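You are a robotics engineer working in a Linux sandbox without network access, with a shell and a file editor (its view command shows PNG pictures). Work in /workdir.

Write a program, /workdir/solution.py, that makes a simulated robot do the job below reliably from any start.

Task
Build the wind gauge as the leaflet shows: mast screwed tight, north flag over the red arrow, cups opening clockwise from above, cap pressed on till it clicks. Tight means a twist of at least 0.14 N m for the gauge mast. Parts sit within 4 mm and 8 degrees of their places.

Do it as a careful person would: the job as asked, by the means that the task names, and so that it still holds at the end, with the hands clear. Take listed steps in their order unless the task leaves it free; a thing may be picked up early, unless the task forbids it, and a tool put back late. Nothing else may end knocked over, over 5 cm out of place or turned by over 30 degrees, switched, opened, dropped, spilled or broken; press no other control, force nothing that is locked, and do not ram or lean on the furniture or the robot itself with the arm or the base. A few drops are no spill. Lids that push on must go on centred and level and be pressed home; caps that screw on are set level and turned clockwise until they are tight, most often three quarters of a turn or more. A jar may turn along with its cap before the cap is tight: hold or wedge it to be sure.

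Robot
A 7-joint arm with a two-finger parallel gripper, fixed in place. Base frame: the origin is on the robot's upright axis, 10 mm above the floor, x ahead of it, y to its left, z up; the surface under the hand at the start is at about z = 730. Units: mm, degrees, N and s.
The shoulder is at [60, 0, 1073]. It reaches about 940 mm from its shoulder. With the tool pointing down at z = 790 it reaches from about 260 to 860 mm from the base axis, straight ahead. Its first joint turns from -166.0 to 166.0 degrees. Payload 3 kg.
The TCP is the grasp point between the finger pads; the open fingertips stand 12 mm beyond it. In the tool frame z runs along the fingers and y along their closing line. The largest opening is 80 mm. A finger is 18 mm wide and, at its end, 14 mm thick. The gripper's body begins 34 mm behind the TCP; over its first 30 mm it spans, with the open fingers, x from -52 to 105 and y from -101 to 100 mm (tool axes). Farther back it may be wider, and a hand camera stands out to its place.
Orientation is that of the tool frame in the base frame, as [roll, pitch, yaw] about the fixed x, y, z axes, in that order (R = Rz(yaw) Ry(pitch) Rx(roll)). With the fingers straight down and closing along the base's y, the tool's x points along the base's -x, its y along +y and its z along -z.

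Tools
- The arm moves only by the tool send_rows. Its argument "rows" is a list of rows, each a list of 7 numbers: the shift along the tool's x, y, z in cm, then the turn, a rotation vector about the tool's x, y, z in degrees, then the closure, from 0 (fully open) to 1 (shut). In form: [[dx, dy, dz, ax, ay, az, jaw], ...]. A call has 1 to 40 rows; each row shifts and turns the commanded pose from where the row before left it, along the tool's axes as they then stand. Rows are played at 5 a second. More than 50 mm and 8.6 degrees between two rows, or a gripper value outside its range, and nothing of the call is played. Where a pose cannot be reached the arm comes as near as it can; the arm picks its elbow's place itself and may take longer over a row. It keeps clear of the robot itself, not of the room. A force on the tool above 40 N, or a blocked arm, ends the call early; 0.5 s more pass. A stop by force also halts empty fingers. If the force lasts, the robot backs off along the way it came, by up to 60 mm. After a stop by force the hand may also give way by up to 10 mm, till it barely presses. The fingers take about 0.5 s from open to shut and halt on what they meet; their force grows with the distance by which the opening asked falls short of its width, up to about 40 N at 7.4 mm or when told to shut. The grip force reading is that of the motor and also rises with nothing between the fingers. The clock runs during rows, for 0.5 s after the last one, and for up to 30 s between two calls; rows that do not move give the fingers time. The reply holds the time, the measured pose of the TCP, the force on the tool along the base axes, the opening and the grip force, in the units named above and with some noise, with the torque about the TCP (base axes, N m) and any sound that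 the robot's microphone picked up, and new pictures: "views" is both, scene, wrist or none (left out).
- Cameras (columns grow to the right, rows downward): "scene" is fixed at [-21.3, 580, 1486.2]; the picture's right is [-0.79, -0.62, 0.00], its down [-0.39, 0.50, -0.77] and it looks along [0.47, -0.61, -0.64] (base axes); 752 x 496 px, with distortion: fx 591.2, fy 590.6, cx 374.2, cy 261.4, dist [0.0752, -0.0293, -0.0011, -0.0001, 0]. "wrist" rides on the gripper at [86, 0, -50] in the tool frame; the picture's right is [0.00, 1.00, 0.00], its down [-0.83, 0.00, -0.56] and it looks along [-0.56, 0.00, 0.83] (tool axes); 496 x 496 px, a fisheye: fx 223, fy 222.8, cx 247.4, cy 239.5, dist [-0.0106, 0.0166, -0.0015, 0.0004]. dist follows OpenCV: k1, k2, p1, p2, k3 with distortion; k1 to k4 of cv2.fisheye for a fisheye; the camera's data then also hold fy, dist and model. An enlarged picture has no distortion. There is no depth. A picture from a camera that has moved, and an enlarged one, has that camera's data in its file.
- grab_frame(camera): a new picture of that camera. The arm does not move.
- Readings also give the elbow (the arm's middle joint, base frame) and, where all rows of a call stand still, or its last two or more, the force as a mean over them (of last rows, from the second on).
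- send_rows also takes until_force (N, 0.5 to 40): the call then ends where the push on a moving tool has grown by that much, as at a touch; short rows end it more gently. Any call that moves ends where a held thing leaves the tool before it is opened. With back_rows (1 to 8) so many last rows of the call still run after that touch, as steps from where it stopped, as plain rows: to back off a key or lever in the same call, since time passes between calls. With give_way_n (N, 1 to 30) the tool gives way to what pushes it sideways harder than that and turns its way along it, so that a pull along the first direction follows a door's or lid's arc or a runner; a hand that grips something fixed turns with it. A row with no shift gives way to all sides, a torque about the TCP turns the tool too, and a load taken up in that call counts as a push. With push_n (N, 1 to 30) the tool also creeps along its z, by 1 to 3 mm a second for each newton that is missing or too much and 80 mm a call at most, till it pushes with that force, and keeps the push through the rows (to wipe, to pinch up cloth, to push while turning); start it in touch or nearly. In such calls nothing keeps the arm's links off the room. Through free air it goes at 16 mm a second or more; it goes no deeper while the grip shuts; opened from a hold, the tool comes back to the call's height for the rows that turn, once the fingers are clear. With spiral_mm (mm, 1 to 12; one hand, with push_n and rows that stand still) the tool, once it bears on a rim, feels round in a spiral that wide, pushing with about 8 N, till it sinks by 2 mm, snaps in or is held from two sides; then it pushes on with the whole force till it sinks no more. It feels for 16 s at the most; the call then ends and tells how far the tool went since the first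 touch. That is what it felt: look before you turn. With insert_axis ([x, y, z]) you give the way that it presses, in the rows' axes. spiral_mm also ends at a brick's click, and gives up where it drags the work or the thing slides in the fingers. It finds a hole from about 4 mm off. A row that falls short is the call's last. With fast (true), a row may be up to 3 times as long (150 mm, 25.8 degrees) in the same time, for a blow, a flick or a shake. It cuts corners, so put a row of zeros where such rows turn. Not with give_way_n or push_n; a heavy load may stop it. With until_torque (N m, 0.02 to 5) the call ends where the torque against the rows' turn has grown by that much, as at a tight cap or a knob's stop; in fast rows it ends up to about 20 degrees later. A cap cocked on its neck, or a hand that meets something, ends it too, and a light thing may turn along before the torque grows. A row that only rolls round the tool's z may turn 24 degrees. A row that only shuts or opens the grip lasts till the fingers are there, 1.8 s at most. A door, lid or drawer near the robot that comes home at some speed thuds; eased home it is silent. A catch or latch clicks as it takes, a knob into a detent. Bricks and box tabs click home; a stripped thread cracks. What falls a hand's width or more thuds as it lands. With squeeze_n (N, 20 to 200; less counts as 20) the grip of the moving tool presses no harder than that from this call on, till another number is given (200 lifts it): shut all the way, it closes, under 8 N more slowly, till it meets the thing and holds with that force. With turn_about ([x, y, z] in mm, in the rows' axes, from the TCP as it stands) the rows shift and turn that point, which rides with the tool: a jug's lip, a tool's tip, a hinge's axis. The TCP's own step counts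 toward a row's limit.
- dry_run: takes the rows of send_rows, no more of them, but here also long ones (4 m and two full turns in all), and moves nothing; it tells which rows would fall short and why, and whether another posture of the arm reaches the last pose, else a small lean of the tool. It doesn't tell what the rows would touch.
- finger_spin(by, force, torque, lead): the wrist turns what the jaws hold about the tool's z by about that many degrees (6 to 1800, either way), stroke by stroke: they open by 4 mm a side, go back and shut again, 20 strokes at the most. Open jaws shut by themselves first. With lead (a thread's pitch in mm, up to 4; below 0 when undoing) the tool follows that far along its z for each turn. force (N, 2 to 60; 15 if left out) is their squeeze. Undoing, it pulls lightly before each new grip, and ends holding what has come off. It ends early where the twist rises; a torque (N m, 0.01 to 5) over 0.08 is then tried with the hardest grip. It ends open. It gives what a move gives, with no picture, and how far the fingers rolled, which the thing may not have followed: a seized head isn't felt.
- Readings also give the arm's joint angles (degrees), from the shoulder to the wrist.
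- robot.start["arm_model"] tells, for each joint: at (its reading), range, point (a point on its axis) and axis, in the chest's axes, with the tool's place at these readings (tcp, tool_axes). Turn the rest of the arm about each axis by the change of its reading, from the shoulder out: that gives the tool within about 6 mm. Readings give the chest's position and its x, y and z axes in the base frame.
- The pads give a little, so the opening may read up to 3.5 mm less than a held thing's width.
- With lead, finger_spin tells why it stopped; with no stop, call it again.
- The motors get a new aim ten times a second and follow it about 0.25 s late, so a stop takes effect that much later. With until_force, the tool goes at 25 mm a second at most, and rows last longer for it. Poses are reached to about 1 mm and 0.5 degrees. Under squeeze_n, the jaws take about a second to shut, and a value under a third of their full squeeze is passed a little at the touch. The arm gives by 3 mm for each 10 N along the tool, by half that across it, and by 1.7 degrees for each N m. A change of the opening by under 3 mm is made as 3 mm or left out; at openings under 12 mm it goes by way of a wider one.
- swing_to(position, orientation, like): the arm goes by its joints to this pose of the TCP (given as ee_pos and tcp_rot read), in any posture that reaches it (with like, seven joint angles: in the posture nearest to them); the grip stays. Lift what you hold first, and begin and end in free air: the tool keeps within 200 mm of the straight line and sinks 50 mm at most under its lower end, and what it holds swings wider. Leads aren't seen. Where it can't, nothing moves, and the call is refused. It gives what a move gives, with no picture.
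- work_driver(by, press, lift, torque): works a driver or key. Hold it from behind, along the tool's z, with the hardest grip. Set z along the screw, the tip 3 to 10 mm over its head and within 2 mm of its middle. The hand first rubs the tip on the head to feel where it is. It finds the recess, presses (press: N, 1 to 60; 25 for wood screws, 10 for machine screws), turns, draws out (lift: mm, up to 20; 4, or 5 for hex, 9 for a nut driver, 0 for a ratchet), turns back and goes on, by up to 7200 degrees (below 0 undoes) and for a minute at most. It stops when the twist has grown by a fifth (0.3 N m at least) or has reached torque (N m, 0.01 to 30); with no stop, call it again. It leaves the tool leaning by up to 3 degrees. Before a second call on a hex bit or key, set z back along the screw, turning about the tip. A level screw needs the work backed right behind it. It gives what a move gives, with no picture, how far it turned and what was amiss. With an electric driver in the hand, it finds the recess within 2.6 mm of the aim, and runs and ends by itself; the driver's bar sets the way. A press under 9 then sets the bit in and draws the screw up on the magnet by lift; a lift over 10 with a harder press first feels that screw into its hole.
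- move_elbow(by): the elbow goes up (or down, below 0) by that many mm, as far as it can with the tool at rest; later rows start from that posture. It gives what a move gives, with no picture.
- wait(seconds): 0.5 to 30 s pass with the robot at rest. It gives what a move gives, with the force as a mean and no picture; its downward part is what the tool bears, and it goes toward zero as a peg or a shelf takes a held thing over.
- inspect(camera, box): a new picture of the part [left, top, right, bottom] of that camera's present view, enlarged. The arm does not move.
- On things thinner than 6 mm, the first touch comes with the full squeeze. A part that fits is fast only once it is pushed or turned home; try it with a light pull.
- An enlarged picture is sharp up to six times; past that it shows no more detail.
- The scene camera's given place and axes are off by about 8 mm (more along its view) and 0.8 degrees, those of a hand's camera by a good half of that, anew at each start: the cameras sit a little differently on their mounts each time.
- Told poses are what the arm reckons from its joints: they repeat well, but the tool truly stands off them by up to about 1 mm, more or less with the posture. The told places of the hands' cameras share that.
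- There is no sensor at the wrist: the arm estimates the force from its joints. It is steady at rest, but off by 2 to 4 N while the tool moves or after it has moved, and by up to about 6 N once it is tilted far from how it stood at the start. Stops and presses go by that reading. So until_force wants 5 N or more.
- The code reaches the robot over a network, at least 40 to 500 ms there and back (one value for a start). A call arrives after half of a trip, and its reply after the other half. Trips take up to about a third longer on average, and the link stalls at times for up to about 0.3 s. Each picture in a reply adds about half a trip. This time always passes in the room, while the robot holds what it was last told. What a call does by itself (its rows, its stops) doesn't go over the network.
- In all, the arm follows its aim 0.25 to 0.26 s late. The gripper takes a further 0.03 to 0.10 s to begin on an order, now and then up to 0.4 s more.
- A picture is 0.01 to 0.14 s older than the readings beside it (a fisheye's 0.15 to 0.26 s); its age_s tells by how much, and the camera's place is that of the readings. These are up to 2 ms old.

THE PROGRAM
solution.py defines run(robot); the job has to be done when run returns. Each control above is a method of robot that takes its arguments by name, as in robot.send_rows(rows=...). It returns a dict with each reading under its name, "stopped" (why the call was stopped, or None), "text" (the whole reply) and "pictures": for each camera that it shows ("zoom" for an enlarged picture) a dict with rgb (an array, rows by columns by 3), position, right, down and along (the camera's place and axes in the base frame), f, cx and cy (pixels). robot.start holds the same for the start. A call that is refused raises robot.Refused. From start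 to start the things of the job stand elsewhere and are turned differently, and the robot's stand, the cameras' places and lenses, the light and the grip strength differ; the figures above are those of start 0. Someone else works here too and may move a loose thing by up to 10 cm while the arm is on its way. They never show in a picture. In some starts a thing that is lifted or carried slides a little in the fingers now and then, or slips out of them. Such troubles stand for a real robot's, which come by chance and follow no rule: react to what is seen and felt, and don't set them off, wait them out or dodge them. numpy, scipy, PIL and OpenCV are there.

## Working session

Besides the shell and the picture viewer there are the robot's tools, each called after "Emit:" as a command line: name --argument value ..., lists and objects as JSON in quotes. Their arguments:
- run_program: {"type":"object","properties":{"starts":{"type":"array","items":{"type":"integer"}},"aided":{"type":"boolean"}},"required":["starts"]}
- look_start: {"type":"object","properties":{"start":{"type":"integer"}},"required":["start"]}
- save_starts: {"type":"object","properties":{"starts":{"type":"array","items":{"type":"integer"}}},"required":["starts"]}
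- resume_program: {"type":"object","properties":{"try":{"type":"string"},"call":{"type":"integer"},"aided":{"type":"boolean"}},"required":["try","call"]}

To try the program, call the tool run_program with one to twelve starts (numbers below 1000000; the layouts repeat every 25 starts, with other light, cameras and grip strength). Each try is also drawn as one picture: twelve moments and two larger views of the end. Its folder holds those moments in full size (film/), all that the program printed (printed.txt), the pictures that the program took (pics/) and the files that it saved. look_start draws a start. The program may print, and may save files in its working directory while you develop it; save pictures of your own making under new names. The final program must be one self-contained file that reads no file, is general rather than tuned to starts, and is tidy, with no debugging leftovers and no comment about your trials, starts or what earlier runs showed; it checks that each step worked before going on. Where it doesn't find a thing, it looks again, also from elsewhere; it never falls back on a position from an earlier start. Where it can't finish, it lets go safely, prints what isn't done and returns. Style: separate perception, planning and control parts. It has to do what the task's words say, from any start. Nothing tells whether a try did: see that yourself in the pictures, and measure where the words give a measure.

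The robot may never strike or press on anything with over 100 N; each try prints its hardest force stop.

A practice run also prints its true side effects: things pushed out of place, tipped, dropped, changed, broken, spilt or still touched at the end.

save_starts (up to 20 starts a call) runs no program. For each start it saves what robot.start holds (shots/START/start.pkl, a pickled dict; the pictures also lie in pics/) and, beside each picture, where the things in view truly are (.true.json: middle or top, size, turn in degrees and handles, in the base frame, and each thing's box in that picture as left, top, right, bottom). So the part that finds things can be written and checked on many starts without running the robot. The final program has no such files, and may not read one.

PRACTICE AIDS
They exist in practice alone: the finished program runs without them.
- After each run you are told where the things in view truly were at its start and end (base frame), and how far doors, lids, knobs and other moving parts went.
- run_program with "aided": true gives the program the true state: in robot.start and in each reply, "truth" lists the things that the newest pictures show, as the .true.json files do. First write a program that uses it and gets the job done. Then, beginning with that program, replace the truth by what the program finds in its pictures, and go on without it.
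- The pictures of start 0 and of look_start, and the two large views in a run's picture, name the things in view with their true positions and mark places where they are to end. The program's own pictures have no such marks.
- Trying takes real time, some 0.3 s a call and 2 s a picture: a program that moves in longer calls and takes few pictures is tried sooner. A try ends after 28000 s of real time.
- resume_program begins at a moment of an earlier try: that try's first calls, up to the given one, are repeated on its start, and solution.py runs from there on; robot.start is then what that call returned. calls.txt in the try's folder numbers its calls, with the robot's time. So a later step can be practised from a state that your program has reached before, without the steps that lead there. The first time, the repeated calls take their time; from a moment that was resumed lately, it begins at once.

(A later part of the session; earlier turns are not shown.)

Emit:
run_program --starts '[148,149,101,104,105,106,108,109,110,111,112,121]'

```text
start 148: the program ran to its end; ended at 2758 s after 1718 calls; force stops 0; side effects: none; picture: runs/031_start148/film.png
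truly, at the start (base frame, mm): compass cross middle [269.0, 680.0, 762.0], turned -3.0 degrees; north flag middle [681.0, -58.0, 760.0], turned 47.0 degrees; east flag middle [642.0, 313.0, 760.0], turned -41.0 degrees; south flag middle [801.0, -7.0, 760.0], turned 129.0 degrees; west flag middle [773.0, 221.0, 760.0], turned -52.0 degrees; brass bearing middle [347.0, 352.0, 760.0], turned 169.0 degrees; vane boom middle [187.0, 517.0, 764.0], turned -59.0 degrees; spacer sleeve middle [502.0, 432.0, 784.0], turned 32.0 degrees; three-armed rotor middle [430.0, 553.0, 764.0], turned 40.0 degrees; vane tail middle [619.0, 90.0, 786.0], turned -46.0 degrees; vane pointer middle [697.0, 9.0, 783.0], turned -46.0 degrees; wind cup middle [453.0, 230.0, 766.0], turned -32.0 degrees; wind cup middle [939.0, 70.0, 757.0], turned -64.0 degrees; wind cup middle [702.0, 100.0, 766.0], turned -118.0 degrees; gauge mast middle [523.0, 181.0, 837.0], turned -46.0 degrees; mast cap middle [366.0, 286.0, 765.0], turned -174.0 degrees
truly, at the end (base frame, mm): compass cross middle [562.0, 359.0, 812.0], turned -47.0 degrees; north flag middle [613.0, 304.0, 832.0], turned -47.0 degrees; east flag middle [507.0, 308.0, 832.0], turned -136.0 degrees; south flag middle [511.0, 414.0, 832.0], turned -47.0 degrees; west flag middle [616.0, 411.0, 832.0], turned 43.0 degrees; brass bearing middle [562.0, 359.0, 872.0], turned -111.0 degrees; vane boom middle [562.0, 359.0, 886.0], turned 132.0 degrees; spacer sleeve middle [562.0, 359.0, 924.0], turned -173.0 degrees; three-armed rotor middle [545.0, 362.0, 962.0], turned 77.0 degrees; vane tail middle [621.0, 293.0, 908.0], turned -48.0 degrees; vane pointer middle [507.0, 417.0, 905.0], turned 132.0 degrees; wind cup middle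 [583.0, 292.0, 994.0], turned -73.0 degrees; wind cup middle [494.0, 373.0, 994.0], turned 166.0 degrees; wind cup middle [609.0, 411.0, 994.0], turned 47.0 degrees; gauge mast middle [562.0, 359.0, 901.0], turned -166.0 degrees; mast cap middle [562.0, 359.0, 983.0], turned -179.0 degrees
The wind gauge is built.

start 149: the program ran to its end; ended at 2689 s after 1524 calls; force stops 0; side effects: none; picture: runs/031_start149/film.png
truly, at the start (base frame, mm): compass cross middle [235.0, 659.0, 764.0], turned -61.0 degrees; north flag middle [656.0, -40.0, 763.0], turned -47.0 degrees; east flag middle [582.0, 250.0, 763.0], turned 74.0 degrees; south flag middle [531.0, 54.0, 763.0], turned 35.0 degrees; west flag middle [830.0, 95.0, 763.0], turned -97.0 degrees; brass bearing middle [343.0, 461.0, 762.0], turned 47.0 degrees; vane boom middle [128.0, 547.0, 766.0], turned 141.0 degrees; spacer sleeve middle [562.0, 296.0, 786.0], turned -72.0 degrees; three-armed rotor middle [418.0, 522.0, 766.0], turned -48.0 degrees; vane tail middle [557.0, 98.0, 789.0], turned -48.0 degrees; vane pointer middle [632.0, 15.0, 786.0], turned -48.0 degrees; wind cup middle [409.0, 252.0, 768.0], turned 115.0 degrees; wind cup middle [832.0, 201.0, 783.0], turned -38.0 degrees; wind cup middle [702.0, 143.0, 768.0], turned -134.0 degrees; gauge mast middle [464.0, 193.0, 840.0], turned -48.0 degrees; mast cap middle [295.0, 365.0, 767.0], turned 96.0 degrees
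truly, at the end (base frame, mm): compass cross middle [507.0, 369.0, 814.0], turned 41.0 degrees; north flag middle [556.0, 311.0, 835.0], turned -49.0 degrees; east flag middle [450.0, 320.0, 835.0], turned 41.0 degrees; south flag middle [458.0, 426.0, 835.0], turned 131.0 degrees; west flag middle [564.0, 417.0, 835.0], turned 41.0 degrees; brass bearing middle [507.0, 369.0, 874.0], turned -141.0 degrees; vane boom middle [507.0, 368.0, 888.0], turned 131.0 degrees; spacer sleeve middle [507.0, 369.0, 926.0], turned -141.0 degrees; three-armed rotor middle [513.0, 353.0, 964.0], turned -159.0 degrees; vane tail middle [565.0, 302.0, 911.0], turned -49.0 degrees; vane pointer middle [455.0, 429.0, 908.0], turned 131.0 degrees; wind cup middle [550.0, 424.0, 997.0], turned 51.0 degrees; wind cup middle [437.0, 378.0, 997.0], turned 171.0 degrees; wind cup middle [535.0, 304.0, 997.0], turned -69.0 degrees; gauge mast middle [507.0, 368.0, 904.0], turned -122.0 degrees; mast cap middle [507.0, 368.0, 986.0], turned -149.0 degrees
The wind gauge is built.

start 101: the program ran to its end; ended at 2367 s after 1323 calls; force stops 0; side effects: none; picture: runs/031_start101/film.png
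truly, at the start (base frame, mm): compass cross middle [212.0, 746.0, 756.0], turned -106.0 degrees; north flag middle [677.0, 130.0, 754.0], turned 19.0 degrees; east flag middle [418.0, 373.0, 754.0], turned -155.0 degrees; south flag middle [584.0, 35.0, 754.0], turned -127.0 degrees; west flag middle [625.0, 170.0, 754.0], turned -71.0 degrees; brass bearing middle [339.0, 375.0, 754.0], turned -106.0 degrees; vane boom middle [167.0, 580.0, 758.0], turned -48.0 degrees; spacer sleeve middle [313.0, 425.0, 778.0], turned 19.0 degrees; three-armed rotor middle [393.0, 602.0, 758.0], turned -48.0 degrees; vane tail middle [530.0, 177.0, 781.0], turned -48.0 degrees; vane pointer middle [605.0, 93.0, 777.0], turned -48.0 degrees; wind cup middle [652.0, 382.0, 760.0], turned 48.0 degrees; wind cup middle [702.0, 208.0, 760.0], turned -67.0 degrees; wind cup middle [808.0, 205.0, 760.0], turned -4.0 degrees; gauge mast middle [437.0, 272.0, 831.0], turned -48.0 degrees; mast cap middle [399.0, 259.0, 759.0], turned -119.0 degrees
truly, at the end (base frame, mm): compass cross middle [483.0, 447.0, 806.0], turned -139.0 degrees; north flag middle [532.0, 391.0, 826.0], turned 131.0 degrees; east flag middle [426.0, 398.0, 826.0], turned 41.0 degrees; south flag middle [434.0, 504.0, 826.0], turned -49.0 degrees; west flag middle [540.0, 496.0, 826.0], turned 40.0 degrees; brass bearing middle [482.0, 447.0, 866.0], turned 97.0 degrees; vane boom middle [483.0, 447.0, 880.0], turned -48.0 degrees; spacer sleeve middle [483.0, 447.0, 918.0], turned -116.0 degrees; three-armed rotor middle [487.0, 430.0, 956.0], turned -166.0 degrees; vane tail middle [542.0, 382.0, 902.0], turned -48.0 degrees; vane pointer middle [429.0, 506.0, 899.0], turned 133.0 degrees; wind cup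 middle [415.0, 463.0, 988.0], turned 164.0 degrees; wind cup middle [531.0, 498.0, 988.0], turned 44.0 degrees; wind cup middle [501.0, 379.0, 988.0], turned -79.0 degrees; gauge mast middle [482.0, 447.0, 895.0], turned -158.0 degrees; mast cap middle [482.0, 447.0, 977.0], turned -106.0 degrees
The wind gauge is built.

start 104: the program ran to its end; ended at 2330 s after 1199 calls; force stops 0; side effects: none; picture: runs/031_start104/film.png
truly, at the start (base frame, mm): compass cross middle [642.0, 480.0, 765.0], turned -146.0 degrees; north flag middle [621.0, -353.0, 763.0], turned -169.0 degrees; east flag middle [720.0, 24.0, 763.0], turned -7.0 degrees; south flag middle [431.0, -253.0, 763.0], turned 163.0 degrees; west flag middle [509.0, -220.0, 763.0], turned 107.0 degrees; brass bearing middle [457.0, 81.0, 763.0], turned 4.0 degrees; vane boom middle [477.0, 348.0, 767.0], turned -90.0 degrees; spacer sleeve middle [530.0, 20.0, 787.0], turned 179.0 degrees; three-armed rotor middle [659.0, 213.0, 767.0], turned -90.0 degrees; vane tail middle [478.0, -195.0, 790.0], turned -90.0 degrees; vane pointer middle [479.0, -307.0, 787.0], turned -90.0 degrees; wind cup middle [628.0, -155.0, 769.0], turned -94.0 degrees; wind cup middle [707.0, -214.0, 769.0], turned -145.0 degrees; wind cup middle [504.0, -385.0, 769.0], turned 149.0 degrees; gauge mast middle [473.0, -62.0, 840.0], turned -90.0 degrees; mast cap middle [434.0, 35.0, 768.0], turned 141.0 degrees
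truly, at the end (base frame, mm): compass cross middle [622.0, 36.0, 815.0], turned 179.0 degrees; north flag middle [621.0, -39.0, 836.0], turned -91.0 degrees; east flag middle [547.0, 37.0, 836.0], turned -1.0 degrees; south flag middle [623.0, 111.0, 836.0], turned 89.0 degrees; west flag middle [697.0, 35.0, 836.0], turned -1.0 degrees; brass bearing middle [622.0, 36.0, 875.0], turned 21.0 degrees; vane boom middle [622.0, 36.0, 889.0], turned -88.0 degrees; spacer sleeve middle [622.0, 36.0, 927.0], turned -59.0 degrees; three-armed rotor middle [639.0, 37.0, 965.0], turned -87.0 degrees; vane tail middle [625.0, -52.0, 912.0], turned -88.0 degrees; vane pointer middle [620.0, 116.0, 909.0], turned 91.0 degrees; wind cup middle [592.0, -28.0, 997.0], turned -117.0 degrees; wind cup middle [691.0, 42.0, 997.0], turned 2.0 degrees; wind cup middle [583.0, 95.0, 997.0], turned 123.0 degrees; gauge mast middle [622.0, 36.0, 904.0], turned 13.0 degrees; mast cap middle [622.0, 36.0, 986.0], turned 132.0 degrees
The wind gauge is built.

start 105: the program ran to its end; ended at 2765 s after 1425 calls; force stops 1, the hardest at 40 N; side effects: none; picture: runs/031_start105/film.png
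truly, at the start (base frame, mm): compass cross middle [592.0, 340.0, 761.0], turned 113.0 degrees; north flag middle [601.0, -499.0, 759.0], turned 42.0 degrees; east flag middle [495.0, -91.0, 759.0], turned 74.0 degrees; south flag middle [560.0, -389.0, 759.0], turned -68.0 degrees; west flag middle [713.0, -371.0, 759.0], turned -52.0 degrees; brass bearing middle [448.0, 107.0, 759.0], turned -90.0 degrees; vane boom middle [423.0, 320.0, 763.0], turned -103.0 degrees; spacer sleeve middle [497.0, -16.0, 783.0], turned 109.0 degrees; three-armed rotor middle [649.0, 105.0, 763.0], turned -87.0 degrees; vane tail middle [491.0, -314.0, 786.0], turned -87.0 degrees; vane pointer middle [498.0, -425.0, 782.0], turned -87.0 degrees; wind cup middle [733.0, -215.0, 773.0], turned 13.0 degrees; wind cup middle [489.0, -511.0, 765.0], turned 115.0 degrees; wind cup middle [734.0, -457.0, 767.0], turned -33.0 degrees; gauge mast middle [478.0, -181.0, 836.0], turned -87.0 degrees; mast cap middle [454.0, -27.0, 764.0], turned -23.0 degrees
truly, at the end (base frame, mm): compass cross middle [623.0, -71.0, 811.0], turned 2.0 degrees; north flag middle [627.0, -146.0, 831.0], turned -89.0 degrees; east flag middle [548.0, -74.0, 831.0], turned 3.0 degrees; south flag middle [620.0, 4.0, 831.0], turned 92.0 degrees; west flag middle [699.0, -68.0, 831.0], turned 2.0 degrees; brass bearing middle [623.0, -71.0, 871.0], turned -139.0 degrees; vane boom middle [623.0, -71.0, 885.0], turned 94.0 degrees; spacer sleeve middle [623.0, -70.0, 923.0], turned -25.0 degrees; three-armed rotor middle [617.0, -87.0, 961.0], turned 159.0 degrees; vane tail middle [629.0, -158.0, 907.0], turned -86.0 degrees; vane pointer middle [618.0, 9.0, 904.0], turned 93.0 degrees; wind cup middle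 [579.0, -17.0, 993.0], turned 127.0 degrees; wind cup middle [692.0, -59.0, 993.0], turned 9.0 degrees; wind cup middle [599.0, -137.0, 993.0], turned -112.0 degrees; gauge mast middle [623.0, -71.0, 900.0], turned 155.0 degrees; mast cap middle [623.0, -71.0, 982.0], turned -26.0 degrees
The wind gauge is built.

start 106: the program ran to its end; ended at 2632 s after 1300 calls; force stops 0; side effects: none; picture: runs/031_start106/film.png
truly, at the start (base frame, mm): compass cross middle [209.0, 737.0, 757.0], turned -170.0 degrees; north flag middle [769.0, 94.0, 754.0], turned 47.0 degrees; east flag middle [633.0, 436.0, 755.0], turned -9.0 degrees; south flag middle [563.0, 126.0, 755.0], turned -92.0 degrees; west flag middle [625.0, 64.0, 755.0], turned -3.0 degrees; brass bearing middle [357.0, 361.0, 755.0], turned -45.0 degrees; vane boom middle [185.0, 560.0, 759.0], turned -45.0 degrees; spacer sleeve middle [524.0, 639.0, 770.0], turned 101.0 degrees; three-armed rotor middle [399.0, 588.0, 759.0], turned -143.0 degrees; vane tail middle [572.0, 178.0, 781.0], turned -45.0 degrees; vane pointer middle [651.0, 99.0, 778.0], turned -45.0 degrees; wind cup middle [658.0, 336.0, 761.0], turned 149.0 degrees; wind cup middle [740.0, 214.0, 761.0], turned -153.0 degrees; wind cup middle [717.0, 62.0, 761.0], turned -8.0 degrees; gauge mast middle [473.0, 268.0, 832.0], turned -45.0 degrees; mast cap middle [308.0, 406.0, 760.0], turned 58.0 degrees
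truly, at the end (base frame, mm): compass cross middle [509.0, 447.0, 807.0], turned 133.0 degrees; north flag middle [560.0, 391.0, 827.0], turned 133.0 degrees; east flag middle [454.0, 396.0, 827.0], turned 43.0 degrees; south flag middle [458.0, 501.0, 827.0], turned -47.0 degrees; west flag middle [564.0, 497.0, 827.0], turned 43.0 degrees; brass bearing middle [508.0, 446.0, 867.0], turned -176.0 degrees; vane boom middle [508.0, 446.0, 881.0], turned -45.0 degrees; spacer sleeve middle [509.0, 447.0, 919.0], turned -90.0 degrees; three-armed rotor middle [491.0, 451.0, 957.0], turned 78.0 degrees; vane tail middle [570.0, 384.0, 903.0], turned -45.0 degrees; vane pointer middle [452.0, 503.0, 900.0], turned 135.0 degrees; wind cup middle [440.0, 461.0, 989.0], turned 168.0 degrees; wind cup middle [532.0, 381.0, 989.0], turned -72.0 degrees; wind cup middle [554.0, 499.0, 989.0], turned 47.0 degrees; gauge mast middle [508.0, 447.0, 896.0], turned 72.0 degrees; mast cap middle [508.0, 447.0, 978.0], turned 41.0 degrees
The wind gauge is built.

start 108: the program ran to its end; ended at 2981 s after 1445 calls; force stops 0; side effects: none; picture: runs/031_start108/film.png
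truly, at the start (base frame, mm): compass cross middle [165.0, 715.0, 750.0], turned 154.0 degrees; north flag middle [678.0, 234.0, 749.0], turned -176.0 degrees; east flag middle [544.0, 497.0, 770.0], turned 88.0 degrees; south flag middle [616.0, 280.0, 749.0], turned 50.0 degrees; west flag middle [704.0, 108.0, 747.0], turned 46.0 degrees; brass bearing middle [306.0, 347.0, 748.0], turned 23.0 degrees; vane boom middle [68.0, 621.0, 752.0], turned 136.0 degrees; spacer sleeve middle [514.0, 591.0, 763.0], turned 119.0 degrees; three-armed rotor middle [340.0, 604.0, 752.0], turned -45.0 degrees; vane tail middle [499.0, 187.0, 775.0], turned -45.0 degrees; vane pointer middle [579.0, 108.0, 772.0], turned -45.0 degrees; wind cup middle [575.0, 325.0, 754.0], turned -44.0 degrees; wind cup middle [722.0, 45.0, 745.0], turned -99.0 degrees; wind cup middle [724.0, 177.0, 754.0], turned -175.0 degrees; gauge mast middle [402.0, 277.0, 826.0], turned -45.0 degrees; mast cap middle [242.0, 442.0, 753.0], turned 30.0 degrees
truly, at the end (base frame, mm): compass cross middle [439.0, 455.0, 800.0], turned -46.0 degrees; north flag middle [491.0, 401.0, 821.0], turned 133.0 degrees; east flag middle [385.0, 403.0, 821.0], turned 44.0 degrees; south flag middle [387.0, 510.0, 821.0], turned -46.0 degrees; west flag middle [494.0, 507.0, 821.0], turned 43.0 degrees; brass bearing middle [439.0, 455.0, 860.0], turned -66.0 degrees; vane boom middle [439.0, 455.0, 874.0], turned 136.0 degrees; spacer sleeve middle [439.0, 455.0, 912.0], turned 156.0 degrees; three-armed rotor middle [423.0, 458.0, 950.0], turned 78.0 degrees; vane tail middle [502.0, 394.0, 897.0], turned -44.0 degrees; vane pointer middle [382.0, 511.0, 894.0], turned 136.0 degrees; wind cup middle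 [370.0, 468.0, 983.0], turned 168.0 degrees; wind cup middle [484.0, 509.0, 983.0], turned 48.0 degrees; wind cup middle [462.0, 388.0, 983.0], turned -72.0 degrees; gauge mast middle [439.0, 455.0, 890.0], turned 156.0 degrees; mast cap middle [439.0, 455.0, 972.0], turned 18.0 degrees
The wind gauge is built.

start 109: the program ran to its end; ended at 2636 s after 1391 calls; force stops 0; side effects: none; picture: runs/031_start109/film.png
truly, at the start (base frame, mm): compass cross middle [596.0, 379.0, 751.0], turned -147.0 degrees; north flag middle [720.0, -279.0, 750.0], turned 3.0 degrees; east flag middle [626.0, -156.0, 750.0], turned 133.0 degrees; south flag middle [766.0, -313.0, 750.0], turned -167.0 degrees; west flag middle [588.0, -482.0, 750.0], turned 30.0 degrees; brass bearing middle [440.0, -5.0, 749.0], turned 6.0 degrees; vane boom middle [413.0, 301.0, 753.0], turned 59.0 degrees; spacer sleeve middle [536.0, 91.0, 773.0], turned 164.0 degrees; three-armed rotor middle [657.0, 153.0, 753.0], turned -179.0 degrees; vane tail middle [521.0, -294.0, 776.0], turned -84.0 degrees; vane pointer middle [533.0, -405.0, 773.0], turned -84.0 degrees; wind cup middle [645.0, -250.0, 755.0], turned 63.0 degrees; wind cup middle [638.0, -509.0, 751.0], turned 81.0 degrees; wind cup middle [477.0, -432.0, 755.0], turned -104.0 degrees; gauge mast middle [502.0, -162.0, 827.0], turned -84.0 degrees; mast cap middle [465.0, -77.0, 754.0], turned -80.0 degrees
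truly, at the end (base frame, mm): compass cross middle [641.0, -48.0, 801.0], turned -174.0 degrees; north flag middle [648.0, -122.0, 822.0], turned -84.0 degrees; east flag middle [566.0, -55.0, 822.0], turned -174.0 degrees; south flag middle [633.0, 27.0, 822.0], turned 96.0 degrees; west flag middle [715.0, -40.0, 822.0], turned 6.0 degrees; vane boom middle [641.0, -47.0, 875.0], turned -85.0 degrees; spacer sleeve middle [640.0, -48.0, 913.0], turned 68.0 degrees; three-armed rotor middle [634.0, -64.0, 951.0], turned 158.0 degrees; vane tail middle [648.0, -135.0, 898.0], turned -85.0 degrees; vane pointer middle [634.0, 33.0, 895.0], turned 95.0 degrees; wind cup middle [618.0, -114.0, 984.0], turned -112.0 degrees; wind cup middle [595.0, 5.0, 984.0], turned 128.0 degrees; wind cup middle [710.0, -35.0, 984.0], turned 8.0 degrees; gauge mast middle [641.0, -48.0, 891.0], turned -24.0 degrees; mast cap middle [641.0, -48.0, 973.0], turned -75.0 degrees; wind gauge base middle [641.0, -48.0, 781.0], turned -84.0 degrees
The wind gauge is built.

start 110: the program ran to its end; ended at 2939 s after 1454 calls; force stops 0; side effects: none; picture: runs/031_start110/film.png
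truly, at the start (base frame, mm): compass cross middle [184.0, 679.0, 756.0], turned 167.0 degrees; north flag middle [694.0, -1.0, 754.0], turned -139.0 degrees; east flag middle [469.0, 169.0, 754.0], turned 156.0 degrees; south flag middle [643.0, 35.0, 754.0], turned 144.0 degrees; west flag middle [567.0, 60.0, 754.0], turned -162.0 degrees; brass bearing middle [342.0, 178.0, 754.0], turned -12.0 degrees; vane boom middle [83.0, 496.0, 758.0], turned -99.0 degrees; spacer sleeve middle [312.0, 317.0, 778.0], turned -142.0 degrees; three-armed rotor middle [369.0, 501.0, 758.0], turned -48.0 degrees; vane tail middle [503.0, 75.0, 780.0], turned -48.0 degrees; vane pointer middle [578.0, -9.0, 777.0], turned -48.0 degrees; wind cup middle [592.0, 225.0, 760.0], turned -117.0 degrees; wind cup middle [591.0, -105.0, 759.0], turned 20.0 degrees; wind cup middle [563.0, 121.0, 760.0], turned 169.0 degrees; gauge mast middle [411.0, 171.0, 831.0], turned -48.0 degrees; mast cap middle [301.0, 238.0, 759.0], turned -76.0 degrees
truly, at the end (base frame, mm): compass cross middle [457.0, 343.0, 806.0], turned -139.0 degrees; north flag middle [506.0, 286.0, 826.0], turned -49.0 degrees; east flag middle [400.0, 295.0, 826.0], turned 40.0 degrees; south flag middle [408.0, 400.0, 826.0], turned -49.0 degrees; west flag middle [514.0, 392.0, 826.0], turned 41.0 degrees; brass bearing middle [457.0, 343.0, 866.0], turned 157.0 degrees; vane boom middle [457.0, 343.0, 880.0], turned 132.0 degrees; spacer sleeve middle [457.0, 343.0, 918.0], turned -121.0 degrees; three-armed rotor middle [463.0, 327.0, 956.0], turned -161.0 degrees; vane tail middle [516.0, 278.0, 902.0], turned -48.0 degrees; vane pointer middle [404.0, 403.0, 899.0], turned 132.0 degrees; wind cup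 middle [482.0, 277.0, 988.0], turned -71.0 degrees; wind cup middle [502.0, 397.0, 988.0], turned 49.0 degrees; wind cup middle [388.0, 355.0, 988.0], turned 169.0 degrees; gauge mast middle [458.0, 343.0, 895.0], turned -40.0 degrees; mast cap middle [458.0, 343.0, 977.0], turned 97.0 degrees
The wind gauge is built.

start 111: the program ran to its end; ended at 2816 s after 1488 calls; force stops 2, the hardest at 40 N; side effects: none; picture: runs/031_start111/film.png
truly, at the start (base frame, mm): compass cross middle [190.0, 634.0, 753.0], turned 140.0 degrees; north flag middle [660.0, -17.0, 751.0], turned 152.0 degrees; east flag middle [537.0, 515.0, 763.0], turned 136.0 degrees; south flag middle [677.0, 72.0, 751.0], turned 19.0 degrees; west flag middle [607.0, 111.0, 751.0], turned 24.0 degrees; brass bearing middle [334.0, 296.0, 751.0], turned 60.0 degrees; vane boom middle [112.0, 476.0, 755.0], turned 131.0 degrees; spacer sleeve middle [387.0, 349.0, 775.0], turned 146.0 degrees; three-armed rotor middle [335.0, 484.0, 755.0], turned 150.0 degrees; vane tail middle [547.0, 120.0, 777.0], turned -44.0 degrees; vane pointer middle [627.0, 42.0, 774.0], turned -44.0 degrees; wind cup middle [649.0, 302.0, 787.0], turned -44.0 degrees; wind cup middle [512.0, 69.0, 757.0], turned 9.0 degrees; wind cup middle [778.0, 100.0, 757.0], turned -55.0 degrees; gauge mast middle [448.0, 209.0, 828.0], turned -44.0 degrees; mast cap middle [383.0, 275.0, 756.0], turned 68.0 degrees
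truly, at the end (base frame, mm): compass cross middle [481.0, 389.0, 803.0], turned 44.0 degrees; north flag middle [532.0, 334.0, 823.0], turned -46.0 degrees; east flag middle [427.0, 337.0, 823.0], turned -136.0 degrees; south flag middle [429.0, 443.0, 823.0], turned -46.0 degrees; west flag middle [535.0, 441.0, 823.0], turned 44.0 degrees; brass bearing middle [480.0, 389.0, 863.0], turned -124.0 degrees; vane boom middle [480.0, 389.0, 877.0], turned -44.0 degrees; spacer sleeve middle [481.0, 389.0, 915.0], turned 24.0 degrees; three-armed rotor middle [464.0, 392.0, 953.0], turned 79.0 degrees; vane tail middle [544.0, 328.0, 899.0], turned -44.0 degrees; vane pointer middle [423.0, 445.0, 896.0], turned 136.0 degrees; wind cup middle [526.0, 442.0, 985.0], turned 49.0 degrees; wind cup middle [411.0, 399.0, 985.0], turned 169.0 degrees; wind cup middle [504.0, 322.0, 985.0], turned -72.0 degrees; gauge mast middle [480.0, 389.0, 892.0], turned -167.0 degrees; mast cap middle [480.0, 389.0, 974.0], turned 144.0 degrees
The wind gauge is built.

start 112: the program ran to its end; ended at 2399 s after 1314 calls; force stops 0; side effects: none; picture: runs/031_start112/film.png
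truly, at the start (base frame, mm): compass cross middle [245.0, 758.0, 750.0], turned 94.0 degrees; north flag middle [766.0, 191.0, 749.0], turned 49.0 degrees; east flag middle [581.0, 385.0, 749.0], turned 116.0 degrees; south flag middle [713.0, 341.0, 749.0], turned -110.0 degrees; west flag middle [604.0, 174.0, 749.0], turned -90.0 degrees; brass bearing middle [360.0, 437.0, 748.0], turned 17.0 degrees; vane boom middle [110.0, 630.0, 752.0], turned 144.0 degrees; spacer sleeve middle [437.0, 399.0, 772.0], turned 127.0 degrees; three-armed rotor middle [412.0, 641.0, 752.0], turned -41.0 degrees; vane tail middle [603.0, 237.0, 775.0], turned -41.0 degrees; vane pointer middle [688.0, 164.0, 772.0], turned -41.0 degrees; wind cup middle [547.0, 221.0, 754.0], turned -46.0 degrees; wind cup middle [675.0, 245.0, 754.0], turned 154.0 degrees; wind cup middle [754.0, 107.0, 754.0], turned -62.0 degrees; gauge mast middle [499.0, 320.0, 825.0], turned -41.0 degrees; mast cap middle [401.0, 362.0, 753.0], turned -145.0 degrees
truly, at the end (base frame, mm): compass cross middle [522.0, 500.0, 800.0], turned 47.0 degrees; north flag middle [577.0, 449.0, 821.0], turned 137.0 degrees; east flag middle [471.0, 444.0, 821.0], turned 47.0 degrees; south flag middle [466.0, 551.0, 821.0], turned 138.0 degrees; west flag middle [573.0, 555.0, 821.0], turned -133.0 degrees; brass bearing middle [522.0, 500.0, 860.0], turned -114.0 degrees; vane boom middle [522.0, 500.0, 874.0], turned 139.0 degrees; spacer sleeve middle [522.0, 500.0, 912.0], turned 4.0 degrees; three-armed rotor middle [529.0, 484.0, 950.0], turned -157.0 degrees; vane tail middle [588.0, 442.0, 897.0], turned -41.0 degrees; vane pointer middle [461.0, 553.0, 894.0], turned 139.0 degrees; wind cup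 middle [563.0, 557.0, 982.0], turned 53.0 degrees; wind cup middle [452.0, 507.0, 982.0], turned 172.0 degrees; wind cup middle [550.0, 435.0, 982.0], turned -67.0 degrees; gauge mast middle [522.0, 500.0, 889.0], turned -133.0 degrees; mast cap middle [522.0, 500.0, 972.0], turned -140.0 degrees
The wind gauge is built.

start 121: the program ran to its end; ended at 2573 s after 1292 calls; force stops 0; side effects: none; picture: runs/031_start121/film.png
truly, at the start (base frame, mm): compass cross middle [251.0, 700.0, 757.0], turned 109.0 degrees; north flag middle [699.0, 246.0, 756.0], turned 53.0 degrees; east flag middle [537.0, 467.0, 760.0], turned 130.0 degrees; south flag middle [479.0, 54.0, 756.0], turned 30.0 degrees; west flag middle [539.0, 3.0, 756.0], turned -44.0 degrees; brass bearing middle [342.0, 295.0, 755.0], turned -166.0 degrees; vane boom middle [153.0, 548.0, 759.0], turned -52.0 degrees; spacer sleeve middle [294.0, 428.0, 779.0], turned -140.0 degrees; three-armed rotor middle [380.0, 556.0, 759.0], turned -52.0 degrees; vane tail middle [491.0, 123.0, 782.0], turned -52.0 degrees; vane pointer middle [561.0, 35.0, 779.0], turned -52.0 degrees; wind cup middle [637.0, 315.0, 764.0], turned 40.0 degrees; wind cup middle [587.0, 78.0, 761.0], turned -71.0 degrees; wind cup middle [706.0, -10.0, 752.0], turned -43.0 degrees; gauge mast middle [404.0, 224.0, 832.0], turned -52.0 degrees; mast cap middle [239.0, 486.0, 760.0], turned 93.0 degrees
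truly, at the end (base frame, mm): compass cross middle [460.0, 396.0, 807.0], turned 38.0 degrees; north flag middle [505.0, 337.0, 828.0], turned 127.0 degrees; east flag middle [400.0, 350.0, 828.0], turned -143.0 degrees; south flag middle [414.0, 456.0, 828.0], turned 128.0 degrees; west flag middle [519.0, 442.0, 828.0], turned 38.0 degrees; brass bearing middle [460.0, 396.0, 867.0], turned -141.0 degrees; vane boom middle [460.0, 396.0, 881.0], turned -51.0 degrees; spacer sleeve middle [460.0, 396.0, 919.0], turned 166.0 degrees; three-armed rotor middle [473.0, 407.0, 957.0], turned -49.0 degrees; vane tail middle [515.0, 328.0, 904.0], turned -51.0 degrees; vane pointer middle [409.0, 459.0, 901.0], turned 129.0 degrees; wind cup middle [393.0, 417.0, 989.0], turned 161.0 degrees; wind cup middle [475.0, 327.0, 989.0], turned -79.0 degrees; wind cup middle [511.0, 444.0, 989.0], turned 41.0 degrees; gauge mast middle [460.0, 396.0, 896.0], turned -29.0 degrees; mast cap middle [460.0, 396.0, 979.0], turned 66.0 degrees
The wind gauge is built.
```

```bash
cd /workdir && for s in 148 149 101 104 105 106 108 109 110 111 112 121; do echo "== $s"; P='PRINT Setback|SOUND.*(thud|crack)' dev/ev.sh 031_start$s | cut -c1-200; done; cat dev/build.sh; cat dev/ev.sh
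```

```text
== 148
61 SOUND ['heard: thud'];61 !! the hand met something on its way out.;1046 !! the boom sticks on its way down.;1076 !! the hand met something on its way out.;
== 149
97 !! the jaws missed the south flag.;1174 !! the cup doesn't find its way in.;
== 101

== 104

== 105
668 !! the fingers met something above the boom.;1124 !! the cup can't be brought to its place in this grip.;
== 106

== 108
413 !! the fingers met something above the west flag.;852 !! the sleeve has not come up with the hand.;1082 SOUND ['heard: thud'];1082 !! a swing was stopped.;
== 109

== 110
1107 !! the cup doesn't find its way in.;
== 111
577 !! the bearing has slipped.;605 !! the hand met something on its way out.;1142 !! the cup doesn't find its way in.;
== 112

== 121
62 !! the north flag has not come up with the hand.;
#!/bin/bash
# build.sh [final | extra dev file]
cd /workdir
if [ "$1" = final ]; then cat src/*.py | grep -v '# dev$' > solution.py; else cat src/*.py dev/hooks.py $1 > solution.py; fi
python3 -m py_compile solution.py
#!/bin/bash
# ev.sh RUN [first last] : events, one line
awk -v a=${2:-0} -v b=${3:-99999} '$1>=a && $1<=b' /workdir/runs/$1/log.txt | grep -E "${P:-PRINT|SOUND|PLAN|REFUSED|False}" | cut -d' ' -f1,3- | sed 's/ tcp.*//; s/PRINT Setback: /!! /; s/PLAN //; s/REFUSED.*/REFUSED/; s/compass //; s/vane //g; s/wind //; s/three-armed //; s/gauge //; s/spacer //; s/brass //' | cut -c1-90 | awk '{k=$0; sub(/^[0-9]+ /,"",k); if(k!=p) print; p=k}' | tr '\n' ';'; echo
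```

```bash
cd /workdir && cat dev/lg.sh dev/io.sh; dev/lg.sh 031_start108 1070 1090 | cut -c1-260; echo; dev/lg.sh 031_start105 660 672 | cut -c1-260
```

```text
#!/bin/bash
# lg.sh run [first last]: short log
awk -v a=${2:-0} -v b=${3:-99999} '$1>=a && $1<=b' /workdir/runs/$1/log.txt | sed -E 's/stopped in row [0-9]+: the force on the tool changed.*/STOP/; s/ \/ torque.*chest axes: \[\[[^/]*\]\]//' | cut -d' ' -f1,3- | cut -c1-160
#!/bin/bash
# io.sh run first last
sed -n "$2,$3p" /workdir/runs/$1/io.txt | sed -E 's# / chest position: \[[^]]*\]##; s# / chest axes: \[\[[^/]*\]\]##; s# / elbow: \[[^]]*\]##; s# / joints allow[^/]*##; s# / torque: \[[^]]*\]##; s#joint angles#q#; s#; the commanded pose.*##'
1074 #164 hover wind cup 0.68 [0.2 -0 -0.3 -0.1 -0.4 0]
1077 shut 56.00 58.00 [0.5 0.1 0.4 0.2 -0 0.3]
1080 #165 held wind cup 0.68 [-0 -0.1 -0.1 0.2 0.2 -0.2] 56.00
1082 SOUND ['heard: thud']
1082 PRINT Setback: a swing was stopped.

661 #92 measure gauge mast 0.76 [-0 -0.4 0.1 0 -0.1 -0]
666 #93 hover vane boom 0.56 [1.7 0.4 -0.1 -0 0.1 -0]
668 PRINT Setback: the fingers met something above the vane boom.
```

```bash
cd /workdir && dev/lg.sh 031_start111 570 610 | cut -c1-260; echo;  dev/lg.sh 031_start148 52 64 | cut -c1-260; wc -l src/*.py
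```

```text
572 #78 hover brass bearing 0.84 [0.3 -0.7 -0 -0 0 -0]
575 shut 20.90 22 [-0.5 0.3 0.7 0.1 -0.1 0.2]
577 PRINT Setback: the brass bearing has slipped.
587 #79 examine brass bearing 0.82
587 PLAN brass bearing -> gauge mast h11 c3.5 +39>+39 tcp[-1.9 0.5 15.3]
593 #80 measure gauge mast 0.74 [-0.2 0.3 -0.2 0 0 0]
598 #81 hover brass bearing 0.81 [-0.3 -0.3 -0 0 0 0]
601 shut 21.10 22 [-1.1 0.2 0.2 0 0 -0.1]
604 #82 held brass bearing 0.85 [-0.1 0.2 -0.1 -0.1 -0 -0] 21.10
605 PRINT Setback: the hand met something on its way out.

54 #5 hover west flag 0.91 [0.6 0.1 0.7 -0.1 -0.1 0]
57 shut 31.10 32.00 [-0.2 0.1 0 -0.1 0.1 -0.4]
60 #6 held west flag 0.81 [-0.3 0.1 -0.2 -0.2 0.2 0.1] 31.10
61 SOUND ['heard: thud']
61 PRINT Setback: the hand met something on its way out.
   250 src/10_geometry.py
   213 src/20_kit.py
   233 src/30_views.py
   275 src/32_search.py
    62 src/34_calibrate.py
   202 src/36_locate.py
   107 src/40_arm.py
   169 src/42_world.py
   466 src/44_planner.py
   101 src/46_leaflet.py
   165 src/50_control.py
   297 src/52_scout.py
   318 src/54_handler.py
   156 src/60_job.py
  3014 total
```

```bash
cd /workdir && dev/io.sh 031_start108 1077 1084 | cut -c1-620; echo; dev/io.sh 031_start105 667 669 | cut -c1-620; echo; dev/io.sh 031_start111 575 577 | cut -c1-620;  dev/io.sh 031_start111 601 607 | cut -c1-620; echo; dev/io.sh 031_start148 58 62 | cut -c1-620
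```

```text
1077 send_rows {'rows': (1, '[0 0 0 0 0 0]'), 'squeeze_n': 200.0} -> t: 2246.8 / ee_pos: [732.7, 43.0, 751.2] / tcp_rot: [179.3, 0.0, 125.5] / force: [0.1, -0.6, 0.8] / mean force: [0.16, -0.52, 0.75] / opening: 56.0 / gripper_force: 38.4 / q: [3.9, 48.7, -0.3, 95.4, 1.1, 35.4, 57.3]
1078 send_rows {'rows': (7, '[0 0.4 -30 0 0 0]'), 'until_force': 15} -> t: 2249.2 / ee_pos: [733.4, 42.9, 780.8] / tcp_rot: [179.3, 0.0, 125.5] / force: [1.0, 0.2, -0.3] / opening: 56.0 / gripper_force: 38.1 / q: [4.0, 45.2, -0.5, 96.6, 1.1, 37.7, 57.3]
1079 wait {'seconds': 0.5} -> t: 2250.7 / ee_pos: [733.6, 42.9, 780.8] / tcp_rot: [179.3, 0.0, 125.5] / force: [1.1, 0.1, -0.4] / mean force: [1.04, 0.14, -0.35] / opening: 56.0 / gripper_force: 38.1 / q: [4.0, 45.2, -0.5, 96.6, 1.1, 37.7, 57.3]
1080 inspect {'camera': 'wrist', 'box': '[71 185 304 418]'} -> 1.26 times; it has an f, cx and cy of its own
1081 send_rows {'rows': (6, '[15.1 -23.6 -57.5 0 0 0]')} -> t: 2255.5 / ee_pos: [704.9, 41.6, 837.9] / tcp_rot: [179.3, 0.0, 125.5] / force: [2.0, 0.6, -0.4] / opening: 56.0 / gripper_force: 38.1 / q: [4.3, 34.5, -0.7, 105.7, 1.2, 39.2, 57.2]
1082 swing_to {'position': '[482.9 454.6 1117.8]', 'orientation': '[-179.6 0.3 -79.9]', 'like': '[47.6 10.9 -0.5 97.6 0.1 71 -53.2]'} -> t: 2257.7 / ee_pos: [698.8, 136.5, 890.4] / tcp_rot: [179.0, 0.6, 154.3] / force: [-0.3, 5.4, 2.7] / opening: 0.0 / gripper_force: 27.4 / q: [11.4, 30.1, 0.5, 104.3, 0.3, 44.5, 37.3] / heard: thud / stopped: the held thing left the tool
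1083 send_rows {'rows': (1, '[0 0 0 0 0 0]'), 'squeeze_n': 200.0} -> t: 2258.9 / ee_pos: [700.0, 129.2, 888.3] / tcp_rot: [179.3, 0.6, 153.5] / force: [1.9, 0.5, 0.6] / mean force: [1.88, 0.51, 0.64] / opening: 0.0 / gripper_force: 27.6 / q: [11.2, 30.2, 0.2, 104.4, 0.1, 44.6, 37.8]
1084 send_rows {'rows': (1, '[0 0 0 0 0 0]'), 'squeeze_n': 200.0} -> t: 2260.4 / ee_pos: [699.9, 129.3, 888.2] / tcp_rot: [179.3, 0.6, 153.5] / force: [1.9, 0.5, 0.6] / mean force: [1.9, 0.5, 0.63] / opening: 65.7 / gripper_force: 0.1 / q: [11.2, 30.2, 0.2, 104.4, 0.1, 44.6, 37.8]

667 send_rows {'rows': (6, '[12.6 -0.8 22.1 -0.1 0.2 0.2]'), 'until_force': 9} -> t: 1375.8 / ee_pos: [433.4, 362.7, 769.5] / tcp_rot: [179.9, 24.9, 76.3] / force: [0.1, 0.7, 0.4] / opening: 23.8 / gripper_force: 0.0 / q: [24.4, 38.8, 23.7, 112.8, -31.9, 58.5, -186.5]
668 send_rows {'rows': (7, '[2.8 -0.7 6.6 0 0 0]'), 'until_force': 6} -> t: 1377.9 / ee_pos: [433.5, 362.9, 768.0] / tcp_rot: [179.5, 24.8, 76.1] / force: [-0.2, 0.2, 0.6] / opening: 23.8 / gripper_force: 0.1 / q: [24.5, 38.9, 23.6, 112.9, -32.3, 58.1, -186.1]/ stopped in row 6: the force on the tool changed by as much as was asked
669 send_rows {'rows': (7, '[-33.6 0.6 -72.6 0 0 0]')} -> t: 1380.9 / ee_pos: [432.9, 363.3, 848.6] / tcp_rot: [179.8, 25.1, 76.2] / force: [0.0, 0.3, -1.2] / opening: 23.8 / gripper_force: 0.2 / q: [21.6, 29.3, 27.8, 114.6, -27.2, 65.4, -190.1]

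575 send_rows {'rows': (1, '[0 0 0 0 0 0]'), 'squeeze_n': 200.0} -> t: 1175.8 / ee_pos: [332.0, 297.6, 760.9] / tcp_rot: [-179.7, -39.9, -41.2] / force: [0.7, -0.4, 0.7] / mean force: [0.59, -0.47, 0.96] / opening: 20.9 / gripper_force: 21.4 / q: [68.0, 24.8, -9.6, 142.2, -62.9, 40.4, -21.3]/ stops so far: 1, the hardest at 40 N
576 send_rows {'rows': (7, '[19.2 -0.1 -23 0 0 0]'), 'until_force': 15} -> t: 1178.0 / ee_pos: [331.6, 298.8, 790.7] / tcp_rot: [-179.6, -39.9, -41.2] / force: [-0.4, 0.0, -0.4] / opening: 21.4 / gripper_force: 0.2 / q: [67.6, 19.3, -8.8, 144.2, -60.5, 42.9, -24.9]/ stops so far: 1, the hardest at 40 N
577 wait {'seconds': 0.5} -> t: 1179.2 / ee_pos: [331.6, 298.9, 790.6] / tcp_rot: [-179.7, -39.9, -41.2] / force: [-0.2, 0.1, -0.4] / mean force: [-0.14, -0.03, -0.41] / opening: 0.0 / gripper_force: 16.5 / q: [67.6, 19.3, -8.8, 144.2, -60.5, 42.9, -24.9] / stops so far: 1, the hardest at 40 N
601 send_rows {'rows': (1, '[0 0 0 0 0 0]'), 'squeeze_n': 200.0} -> t: 1221.5 / ee_pos: [330.1, 298.0, 760.9] / tcp_rot: [180.0, -40.0, -18.3] / force: [-2.2, -0.9, 5.4] / mean force: [-2.26, -0.66, 5.1] / opening: 21.1 / gripper_force: 21.2 / q: [70.2, 23.1, -13.5, 146.2, -89.1, 33.4, -17.8]/ stops so far: 1, the hardest at 40 N
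602 send_rows {'rows': (6, '[19.3 0 -23 0 0 0]'), 'until_force': 15} -> t: 1223.5 / ee_pos: [330.3, 297.4, 789.1] / tcp_rot: [180.0, -40.0, -18.3] / force: [-0.1, -1.7, -0.8] / opening: 21.1 / gripper_force: 21.4 / q: [69.9, 17.3, -13.4, 148.8, -85.7, 34.7, -23.0]/ stops so far: 1, the hardest at 40 N
603 wait {'seconds': 0.5} -> t: 1224.8 / ee_pos: [330.3, 297.5, 789.4] / tcp_rot: [180.0, -40.0, -18.3] / force: [0.7, -1.0, -1.5] / mean force: [0.66, -0.83, -1.53] / opening: 21.1 / gripper_force: 20.9 / q: [69.9, 17.3, -13.4, 148.9, -85.7, 34.7, -23.0] / stops so far: 1, the hardest at 40 N
604 inspect {'camera': 'wrist', 'box': '[168 242 326 397]'} -> 2.45 times; it has an f, cx and cy of its own
605 send_rows {'rows': (4, '[30.9 0 -36.8 0 0 0]')} -> t: 1227.2 / ee_pos: [329.9, 297.6, 836.9] / tcp_rot: [-180.0, -39.9, -18.3] / force: [-2.0, 0.4, 0.4] / opening: 0.0 / gripper_force: 16.7 / q: [69.3, 7.6, -12.8, 152.5, -79.3, 37.4, -32.3]/ stops so far: 1, the hardest at 40 N / stopped in row 4: the held thing left the tool
606 send_rows {'rows': (1, '[0 0 0 0 0 0]'), 'squeeze_n': 200.0} -> t: 1228.2 / ee_pos: [330.0, 297.8, 836.7] / tcp_rot: [-180.0, -40.0, -18.3] / force: [-1.9, 0.6, 0.3] / mean force: [-2.03, 0.41, 0.32] / opening: 0.0 / gripper_force: 16.3 / q: [69.3, 7.7, -12.8, 152.5, -79.3, 37.5, -32.2]/ stops so far: 1, the hardest at 40 N
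607 send_rows {'rows': (1, '[0 0 0 0 0 0]'), 'squeeze_n': 200.0} -> t: 1229.4 / ee_pos: [330.0, 297.8, 836.8] / tcp_rot: [-180.0, -40.0, -18.3] / force: [-1.9, 0.2, 0.2] / mean force: [-1.99, 0.41, 0.3] / opening: 30.1 / gripper_force: 0.1 / q: [69.3, 7.7, -12.8, 152.5, -79.3, 37.5, -32.2]/ stops so far: 1, the hardest at 40 N

58 send_rows {'rows': (7, '[0.1 0.1 -30 0 0 0]'), 'until_force': 15} -> t: 105.1 / ee_pos: [756.2, 207.8, 796.9] / tcp_rot: [179.9, -0.2, -142.0] / force: [0.5, -1.0, -1.3] / opening: 31.1 / gripper_force: 18.9 / q: [16.2, 52.0, 0.5, 80.3, -0.5, 47.8, -21.1]
59 wait {'seconds': 0.5} -> t: 106.2 / ee_pos: [756.2, 207.9, 796.8] / tcp_rot: [179.9, -0.2, -142.0] / force: [0.4, -1.0, -1.3] / mean force: [0.39, -0.97, -1.28] / opening: 31.1 / gripper_force: 19.0 / q: [16.2, 52.1, 0.5, 80.3, -0.5, 47.8, -21.1]
60 inspect {'camera': 'wrist', 'box': '[144 267 331 447]'} -> 1.61 times; it has an f, cx and cy of its own
61 send_rows {'rows': (4, '[0.2 0.1 -48 0 0 0]')} -> t: 108.0 / ee_pos: [756.3, 207.9, 845.6] / tcp_rot: [179.9, -0.1, -142.0] / force: [0.3, 0.2, -0.3] / opening: 17.8 / gripper_force: 0.2 / q: [16.1, 47.1, 0.7, 81.5, -0.6, 51.6, -21.1]/ heard: thud / stopped in row 4: the held thing left the tool
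62 send_rows {'rows': (1, '[0 0 0 0 0 0]'), 'squeeze_n': 20.0} -> t: 108.8 / ee_pos: [756.5, 207.9, 845.5] / tcp_rot: [179.9, -0.2, -142.0] / force: [0.3, 0.2, -0.3] / mean force: [0.33, 0.2, -0.39] / opening: 0.0 / gripper_force: 25.9 / q: [16.1, 47.1, 0.7, 81.4, -0.6, 51.6, -21.1]
```

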